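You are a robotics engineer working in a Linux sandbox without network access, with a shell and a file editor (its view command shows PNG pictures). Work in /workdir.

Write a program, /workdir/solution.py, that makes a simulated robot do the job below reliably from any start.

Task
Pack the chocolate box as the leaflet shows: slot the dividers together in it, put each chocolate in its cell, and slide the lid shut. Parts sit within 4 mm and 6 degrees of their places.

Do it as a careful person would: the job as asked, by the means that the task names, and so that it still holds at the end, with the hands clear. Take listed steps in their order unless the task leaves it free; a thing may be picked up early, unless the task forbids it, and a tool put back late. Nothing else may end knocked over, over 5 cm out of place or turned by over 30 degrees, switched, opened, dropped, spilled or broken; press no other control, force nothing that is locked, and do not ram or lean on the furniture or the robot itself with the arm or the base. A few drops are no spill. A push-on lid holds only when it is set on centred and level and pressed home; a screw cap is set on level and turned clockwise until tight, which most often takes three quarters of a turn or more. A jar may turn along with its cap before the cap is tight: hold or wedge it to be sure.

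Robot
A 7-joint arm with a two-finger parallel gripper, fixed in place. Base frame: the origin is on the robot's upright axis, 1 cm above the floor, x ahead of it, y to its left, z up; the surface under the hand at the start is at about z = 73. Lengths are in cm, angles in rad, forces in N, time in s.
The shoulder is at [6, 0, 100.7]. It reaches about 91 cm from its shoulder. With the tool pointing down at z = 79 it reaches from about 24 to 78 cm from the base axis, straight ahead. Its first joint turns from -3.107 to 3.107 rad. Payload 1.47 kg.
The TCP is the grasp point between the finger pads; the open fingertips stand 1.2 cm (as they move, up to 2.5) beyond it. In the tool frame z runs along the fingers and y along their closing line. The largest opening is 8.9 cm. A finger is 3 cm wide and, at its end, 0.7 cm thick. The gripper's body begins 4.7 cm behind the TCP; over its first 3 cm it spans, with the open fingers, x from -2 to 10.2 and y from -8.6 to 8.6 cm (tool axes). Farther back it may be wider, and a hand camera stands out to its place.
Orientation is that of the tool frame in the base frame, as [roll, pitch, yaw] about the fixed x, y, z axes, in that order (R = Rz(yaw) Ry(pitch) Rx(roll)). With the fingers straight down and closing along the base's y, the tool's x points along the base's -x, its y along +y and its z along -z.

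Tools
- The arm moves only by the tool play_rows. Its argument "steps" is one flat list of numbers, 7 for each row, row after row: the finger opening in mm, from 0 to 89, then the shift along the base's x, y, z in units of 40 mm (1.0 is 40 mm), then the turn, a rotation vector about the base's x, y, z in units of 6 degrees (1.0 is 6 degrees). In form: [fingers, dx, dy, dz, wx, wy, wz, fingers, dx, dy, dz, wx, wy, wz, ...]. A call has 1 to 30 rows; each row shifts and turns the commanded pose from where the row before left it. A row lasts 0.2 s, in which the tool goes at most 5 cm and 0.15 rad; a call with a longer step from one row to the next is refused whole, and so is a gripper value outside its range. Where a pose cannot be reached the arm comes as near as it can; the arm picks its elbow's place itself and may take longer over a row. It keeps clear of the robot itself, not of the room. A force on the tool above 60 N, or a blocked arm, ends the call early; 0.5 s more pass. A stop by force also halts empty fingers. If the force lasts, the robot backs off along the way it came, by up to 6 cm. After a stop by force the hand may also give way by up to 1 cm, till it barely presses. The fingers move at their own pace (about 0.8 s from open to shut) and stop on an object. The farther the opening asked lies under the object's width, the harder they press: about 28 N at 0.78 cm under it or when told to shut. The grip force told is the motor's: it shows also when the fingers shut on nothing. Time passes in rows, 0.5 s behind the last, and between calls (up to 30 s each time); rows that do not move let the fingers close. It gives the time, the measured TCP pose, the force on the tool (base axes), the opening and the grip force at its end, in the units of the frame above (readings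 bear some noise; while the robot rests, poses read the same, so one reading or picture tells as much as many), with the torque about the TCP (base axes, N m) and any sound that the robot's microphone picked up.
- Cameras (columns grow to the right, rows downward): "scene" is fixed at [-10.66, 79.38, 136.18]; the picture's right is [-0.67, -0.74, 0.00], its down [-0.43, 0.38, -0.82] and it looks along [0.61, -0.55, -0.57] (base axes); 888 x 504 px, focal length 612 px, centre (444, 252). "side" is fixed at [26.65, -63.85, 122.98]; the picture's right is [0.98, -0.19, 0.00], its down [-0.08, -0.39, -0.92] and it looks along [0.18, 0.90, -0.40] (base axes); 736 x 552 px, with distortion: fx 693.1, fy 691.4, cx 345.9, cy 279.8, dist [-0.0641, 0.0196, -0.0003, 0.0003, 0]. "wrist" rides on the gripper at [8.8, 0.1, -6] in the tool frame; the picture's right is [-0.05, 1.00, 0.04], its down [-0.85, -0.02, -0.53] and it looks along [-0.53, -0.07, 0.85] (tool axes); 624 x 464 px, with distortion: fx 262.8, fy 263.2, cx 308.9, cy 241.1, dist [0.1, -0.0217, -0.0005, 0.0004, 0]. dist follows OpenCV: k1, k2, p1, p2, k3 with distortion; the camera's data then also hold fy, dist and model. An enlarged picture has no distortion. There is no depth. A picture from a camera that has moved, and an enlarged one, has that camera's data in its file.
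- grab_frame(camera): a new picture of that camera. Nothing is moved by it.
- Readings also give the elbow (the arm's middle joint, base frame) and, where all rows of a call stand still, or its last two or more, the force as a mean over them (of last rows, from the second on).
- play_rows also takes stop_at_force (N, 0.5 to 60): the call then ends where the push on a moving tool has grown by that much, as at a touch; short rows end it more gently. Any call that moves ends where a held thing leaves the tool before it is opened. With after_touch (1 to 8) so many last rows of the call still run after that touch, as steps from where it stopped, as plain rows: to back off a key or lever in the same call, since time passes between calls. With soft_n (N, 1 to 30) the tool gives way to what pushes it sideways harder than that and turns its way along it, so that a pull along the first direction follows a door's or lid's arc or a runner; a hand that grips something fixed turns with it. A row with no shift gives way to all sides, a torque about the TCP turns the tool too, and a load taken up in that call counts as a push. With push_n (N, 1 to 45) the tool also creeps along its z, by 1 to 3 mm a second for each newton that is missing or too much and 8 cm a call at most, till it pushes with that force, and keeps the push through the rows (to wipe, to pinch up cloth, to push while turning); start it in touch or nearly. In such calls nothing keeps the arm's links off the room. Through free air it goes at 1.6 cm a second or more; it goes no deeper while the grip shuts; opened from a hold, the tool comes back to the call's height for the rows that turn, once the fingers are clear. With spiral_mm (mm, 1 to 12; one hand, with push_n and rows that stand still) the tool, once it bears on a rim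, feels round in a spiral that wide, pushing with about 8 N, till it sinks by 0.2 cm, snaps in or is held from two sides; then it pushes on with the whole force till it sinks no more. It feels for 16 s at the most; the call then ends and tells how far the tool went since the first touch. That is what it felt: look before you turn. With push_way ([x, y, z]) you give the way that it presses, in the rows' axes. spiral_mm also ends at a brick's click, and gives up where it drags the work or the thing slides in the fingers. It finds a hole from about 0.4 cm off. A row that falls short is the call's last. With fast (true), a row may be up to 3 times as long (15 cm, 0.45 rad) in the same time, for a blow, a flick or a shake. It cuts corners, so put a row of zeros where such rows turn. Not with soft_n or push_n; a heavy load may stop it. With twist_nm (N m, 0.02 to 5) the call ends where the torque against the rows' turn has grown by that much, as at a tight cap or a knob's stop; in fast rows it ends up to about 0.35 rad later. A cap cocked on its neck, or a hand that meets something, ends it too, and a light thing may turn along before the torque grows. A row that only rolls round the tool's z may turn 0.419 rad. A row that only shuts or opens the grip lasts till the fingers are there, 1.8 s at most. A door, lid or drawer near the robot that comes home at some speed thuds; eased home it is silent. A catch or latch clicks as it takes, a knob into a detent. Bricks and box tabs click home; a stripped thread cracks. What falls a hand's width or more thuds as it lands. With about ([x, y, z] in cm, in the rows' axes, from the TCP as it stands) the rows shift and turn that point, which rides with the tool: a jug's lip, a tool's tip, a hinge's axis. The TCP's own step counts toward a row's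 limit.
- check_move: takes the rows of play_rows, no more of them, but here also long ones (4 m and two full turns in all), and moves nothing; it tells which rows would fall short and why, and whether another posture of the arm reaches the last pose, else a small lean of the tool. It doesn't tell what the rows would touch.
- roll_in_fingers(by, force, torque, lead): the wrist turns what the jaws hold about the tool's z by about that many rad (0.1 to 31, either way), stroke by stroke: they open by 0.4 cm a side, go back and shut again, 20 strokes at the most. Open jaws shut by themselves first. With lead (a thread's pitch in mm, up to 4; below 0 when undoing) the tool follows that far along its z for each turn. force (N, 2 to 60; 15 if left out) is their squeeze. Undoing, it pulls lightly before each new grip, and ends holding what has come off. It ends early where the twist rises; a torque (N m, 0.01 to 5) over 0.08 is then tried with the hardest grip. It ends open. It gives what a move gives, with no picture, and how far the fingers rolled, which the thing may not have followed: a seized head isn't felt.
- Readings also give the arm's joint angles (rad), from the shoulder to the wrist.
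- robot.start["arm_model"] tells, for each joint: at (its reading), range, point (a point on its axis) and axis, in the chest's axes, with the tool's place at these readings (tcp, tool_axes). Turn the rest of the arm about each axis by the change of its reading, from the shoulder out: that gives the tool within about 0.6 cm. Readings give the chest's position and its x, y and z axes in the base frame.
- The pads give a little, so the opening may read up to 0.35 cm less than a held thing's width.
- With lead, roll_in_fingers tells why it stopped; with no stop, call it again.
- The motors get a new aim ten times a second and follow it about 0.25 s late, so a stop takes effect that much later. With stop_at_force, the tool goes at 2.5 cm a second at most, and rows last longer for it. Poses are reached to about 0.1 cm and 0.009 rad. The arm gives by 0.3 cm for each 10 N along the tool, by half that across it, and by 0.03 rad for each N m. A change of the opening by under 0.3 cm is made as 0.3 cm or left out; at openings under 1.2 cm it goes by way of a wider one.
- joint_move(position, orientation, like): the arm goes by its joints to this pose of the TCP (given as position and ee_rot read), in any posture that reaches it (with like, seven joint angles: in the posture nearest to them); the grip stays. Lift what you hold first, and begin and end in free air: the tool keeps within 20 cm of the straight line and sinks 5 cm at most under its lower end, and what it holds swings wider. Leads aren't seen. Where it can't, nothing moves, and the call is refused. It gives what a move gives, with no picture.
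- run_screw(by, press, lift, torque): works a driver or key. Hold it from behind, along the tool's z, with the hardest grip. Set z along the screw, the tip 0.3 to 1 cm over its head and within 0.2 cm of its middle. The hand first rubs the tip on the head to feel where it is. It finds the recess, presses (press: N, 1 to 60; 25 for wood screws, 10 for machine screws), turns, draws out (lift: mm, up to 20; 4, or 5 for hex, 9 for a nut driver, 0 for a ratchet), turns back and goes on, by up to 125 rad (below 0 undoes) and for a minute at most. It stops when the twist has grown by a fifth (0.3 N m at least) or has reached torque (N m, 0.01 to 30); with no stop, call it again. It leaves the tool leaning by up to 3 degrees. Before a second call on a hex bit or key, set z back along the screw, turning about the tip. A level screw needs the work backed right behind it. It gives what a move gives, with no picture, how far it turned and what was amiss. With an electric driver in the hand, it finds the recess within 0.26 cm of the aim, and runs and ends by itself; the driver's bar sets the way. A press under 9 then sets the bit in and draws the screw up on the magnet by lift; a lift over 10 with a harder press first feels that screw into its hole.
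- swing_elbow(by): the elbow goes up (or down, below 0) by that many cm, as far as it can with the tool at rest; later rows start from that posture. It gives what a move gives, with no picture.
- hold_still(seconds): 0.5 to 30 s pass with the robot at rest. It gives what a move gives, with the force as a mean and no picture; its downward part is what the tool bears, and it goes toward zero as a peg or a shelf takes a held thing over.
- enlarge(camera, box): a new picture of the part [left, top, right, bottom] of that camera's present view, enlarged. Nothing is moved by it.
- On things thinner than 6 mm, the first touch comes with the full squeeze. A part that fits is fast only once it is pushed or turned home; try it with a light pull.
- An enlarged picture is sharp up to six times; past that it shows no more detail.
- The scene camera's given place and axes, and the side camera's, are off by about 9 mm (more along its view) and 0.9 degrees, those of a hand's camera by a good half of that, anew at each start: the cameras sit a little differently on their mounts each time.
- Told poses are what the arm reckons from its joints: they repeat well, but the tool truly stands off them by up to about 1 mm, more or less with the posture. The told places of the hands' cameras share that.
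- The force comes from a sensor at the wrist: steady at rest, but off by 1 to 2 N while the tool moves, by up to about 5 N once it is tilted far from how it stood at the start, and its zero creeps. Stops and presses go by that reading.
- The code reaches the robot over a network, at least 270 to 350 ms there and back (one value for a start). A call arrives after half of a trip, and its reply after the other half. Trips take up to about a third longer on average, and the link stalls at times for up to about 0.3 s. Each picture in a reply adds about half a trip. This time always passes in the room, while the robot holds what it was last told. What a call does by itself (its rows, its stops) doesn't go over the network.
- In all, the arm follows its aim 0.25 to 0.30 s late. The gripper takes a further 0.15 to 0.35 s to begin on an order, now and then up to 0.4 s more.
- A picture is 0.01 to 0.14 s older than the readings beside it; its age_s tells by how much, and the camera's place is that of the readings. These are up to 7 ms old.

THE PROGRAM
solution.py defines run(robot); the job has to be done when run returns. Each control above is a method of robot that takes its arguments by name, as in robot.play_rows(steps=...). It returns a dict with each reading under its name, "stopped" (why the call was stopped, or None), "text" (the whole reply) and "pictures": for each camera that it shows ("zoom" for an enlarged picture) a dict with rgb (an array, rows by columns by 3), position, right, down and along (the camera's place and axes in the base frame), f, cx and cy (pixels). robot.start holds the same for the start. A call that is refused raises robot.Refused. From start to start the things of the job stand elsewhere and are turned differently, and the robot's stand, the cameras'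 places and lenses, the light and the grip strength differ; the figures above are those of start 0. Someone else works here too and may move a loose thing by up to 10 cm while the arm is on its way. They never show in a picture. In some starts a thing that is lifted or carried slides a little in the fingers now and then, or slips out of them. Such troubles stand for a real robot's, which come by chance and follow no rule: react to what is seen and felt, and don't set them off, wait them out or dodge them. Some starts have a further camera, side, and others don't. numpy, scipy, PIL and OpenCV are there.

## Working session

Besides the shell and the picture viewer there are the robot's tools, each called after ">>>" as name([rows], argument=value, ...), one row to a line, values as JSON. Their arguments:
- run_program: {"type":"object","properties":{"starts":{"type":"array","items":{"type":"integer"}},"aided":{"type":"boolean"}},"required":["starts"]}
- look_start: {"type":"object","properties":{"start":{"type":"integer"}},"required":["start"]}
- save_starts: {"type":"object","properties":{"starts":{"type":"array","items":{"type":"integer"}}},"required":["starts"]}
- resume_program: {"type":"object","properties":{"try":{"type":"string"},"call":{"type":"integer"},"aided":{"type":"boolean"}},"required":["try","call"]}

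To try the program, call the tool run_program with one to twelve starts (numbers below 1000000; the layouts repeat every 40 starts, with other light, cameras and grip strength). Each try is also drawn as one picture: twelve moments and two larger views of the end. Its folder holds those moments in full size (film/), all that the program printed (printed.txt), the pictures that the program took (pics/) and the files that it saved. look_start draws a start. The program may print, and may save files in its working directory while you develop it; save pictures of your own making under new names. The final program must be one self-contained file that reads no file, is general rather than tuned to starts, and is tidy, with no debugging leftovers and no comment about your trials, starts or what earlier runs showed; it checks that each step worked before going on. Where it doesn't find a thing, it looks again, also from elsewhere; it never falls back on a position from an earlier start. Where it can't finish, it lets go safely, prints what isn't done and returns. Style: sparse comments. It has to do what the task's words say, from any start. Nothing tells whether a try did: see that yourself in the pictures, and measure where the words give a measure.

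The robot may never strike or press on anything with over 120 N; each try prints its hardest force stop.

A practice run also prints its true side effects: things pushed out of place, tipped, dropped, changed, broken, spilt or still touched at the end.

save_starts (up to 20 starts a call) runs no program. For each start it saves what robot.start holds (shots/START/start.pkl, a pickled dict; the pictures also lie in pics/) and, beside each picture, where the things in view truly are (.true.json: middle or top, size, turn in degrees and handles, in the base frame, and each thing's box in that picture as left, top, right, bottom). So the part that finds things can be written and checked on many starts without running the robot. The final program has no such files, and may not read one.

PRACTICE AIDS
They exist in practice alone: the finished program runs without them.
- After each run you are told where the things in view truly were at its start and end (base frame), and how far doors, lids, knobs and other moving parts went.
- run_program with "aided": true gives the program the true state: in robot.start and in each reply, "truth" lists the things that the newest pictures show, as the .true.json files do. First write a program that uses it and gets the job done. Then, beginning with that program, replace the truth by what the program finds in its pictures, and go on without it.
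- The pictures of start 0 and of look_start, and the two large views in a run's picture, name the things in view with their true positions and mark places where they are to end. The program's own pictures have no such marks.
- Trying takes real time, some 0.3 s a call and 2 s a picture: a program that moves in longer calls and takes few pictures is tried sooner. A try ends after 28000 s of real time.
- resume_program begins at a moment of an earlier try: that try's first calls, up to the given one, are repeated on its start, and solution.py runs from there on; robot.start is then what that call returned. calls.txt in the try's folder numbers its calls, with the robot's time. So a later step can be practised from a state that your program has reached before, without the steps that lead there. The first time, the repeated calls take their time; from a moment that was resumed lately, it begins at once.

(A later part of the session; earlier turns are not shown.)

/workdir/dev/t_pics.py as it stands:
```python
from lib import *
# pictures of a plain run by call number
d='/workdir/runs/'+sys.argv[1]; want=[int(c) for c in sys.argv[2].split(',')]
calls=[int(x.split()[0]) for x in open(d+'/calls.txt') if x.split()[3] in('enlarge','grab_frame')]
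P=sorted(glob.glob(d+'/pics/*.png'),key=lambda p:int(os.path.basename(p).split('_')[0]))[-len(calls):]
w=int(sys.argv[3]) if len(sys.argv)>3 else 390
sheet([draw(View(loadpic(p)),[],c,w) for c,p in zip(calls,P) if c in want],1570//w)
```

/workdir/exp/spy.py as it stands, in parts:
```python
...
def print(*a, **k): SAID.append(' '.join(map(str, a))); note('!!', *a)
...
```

```bash
cd /workdir/dev && export OMP_NUM_THREADS=1 OPENBLAS_NUM_THREADS=1 && python t_pics.py 076_start180 297,299,372,399,420,442,466,496 && python - <<'E'
import numpy as np, end76
S={170:(43,45.2,-83),171:(51.6,42.6,84),172:(25.8,52.6,-154),173:(39,36.2,-149),174:(28.4,43.4,-91),175:(33.6,43.7,29),176:(35.7,37.2,19),177:(54.6,20.7,-142),178:(38.6,44.5,113),179:(25.7,38.3,179),180:(42.2,43.8,-69),181:(26.5,44.7,34)}
for s,t in end76.D.items():
    b=[float(x) for x in t.split(';')[0].split()]
    print(s,'box moved %.1f cm, turned %d'%(np.hypot(b[0]-S[s][0],b[1]-S[s][1]),abs((b[3]-S[s][2]+180)%360-180)))
E
cmp ../solution.py ../runs/076_start180/solution.py && echo "solution.py is the one that ran"
```

```text
170 box moved 0.8 cm, turned 1
171 box moved 1.4 cm, turned 60
172 box moved 1.0 cm, turned 1
173 box moved 1.1 cm, turned 20
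174 box moved 1.9 cm, turned 9
175 box moved 6.0 cm, turned 58
176 box moved 1.0 cm, turned 39
177 box moved 0.6 cm, turned 20
178 box moved 1.6 cm, turned 30
179 box moved 6.9 cm, turned 0
180 box moved 5.8 cm, turned 0
181 box moved 0.9 cm, turned 50
solution.py is the one that ran
```

View /workdir/viz/m.png

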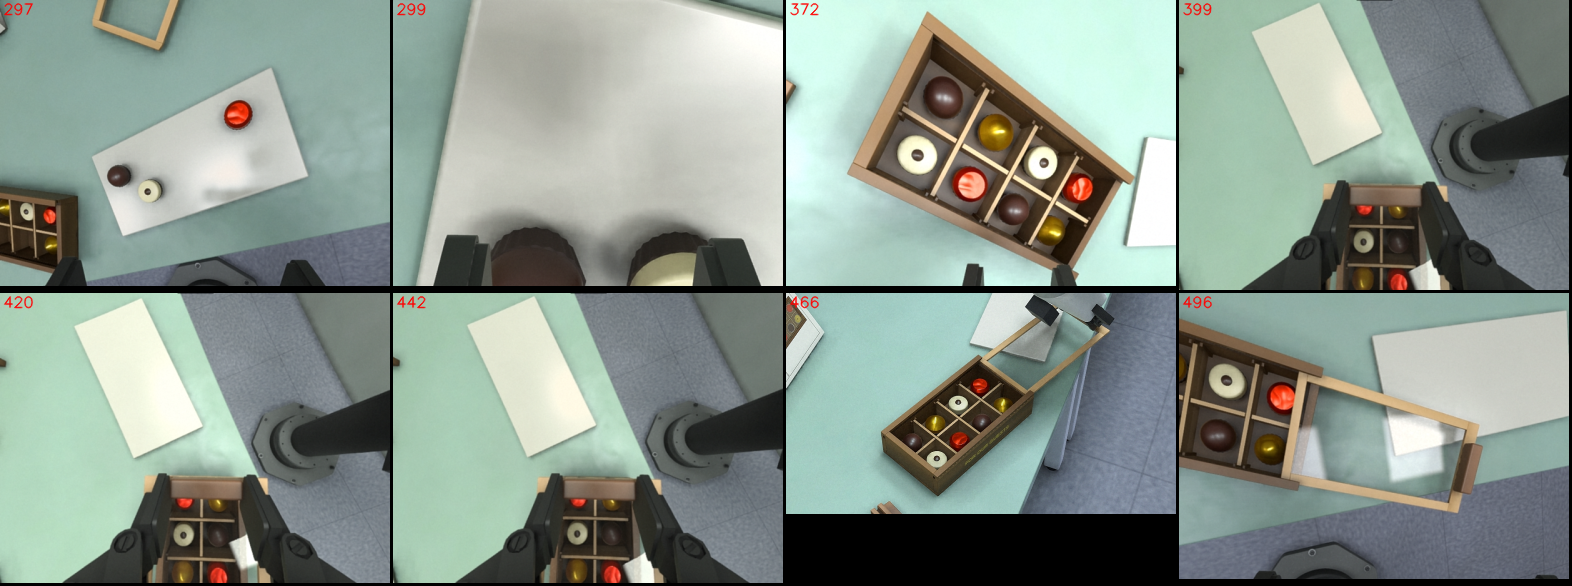

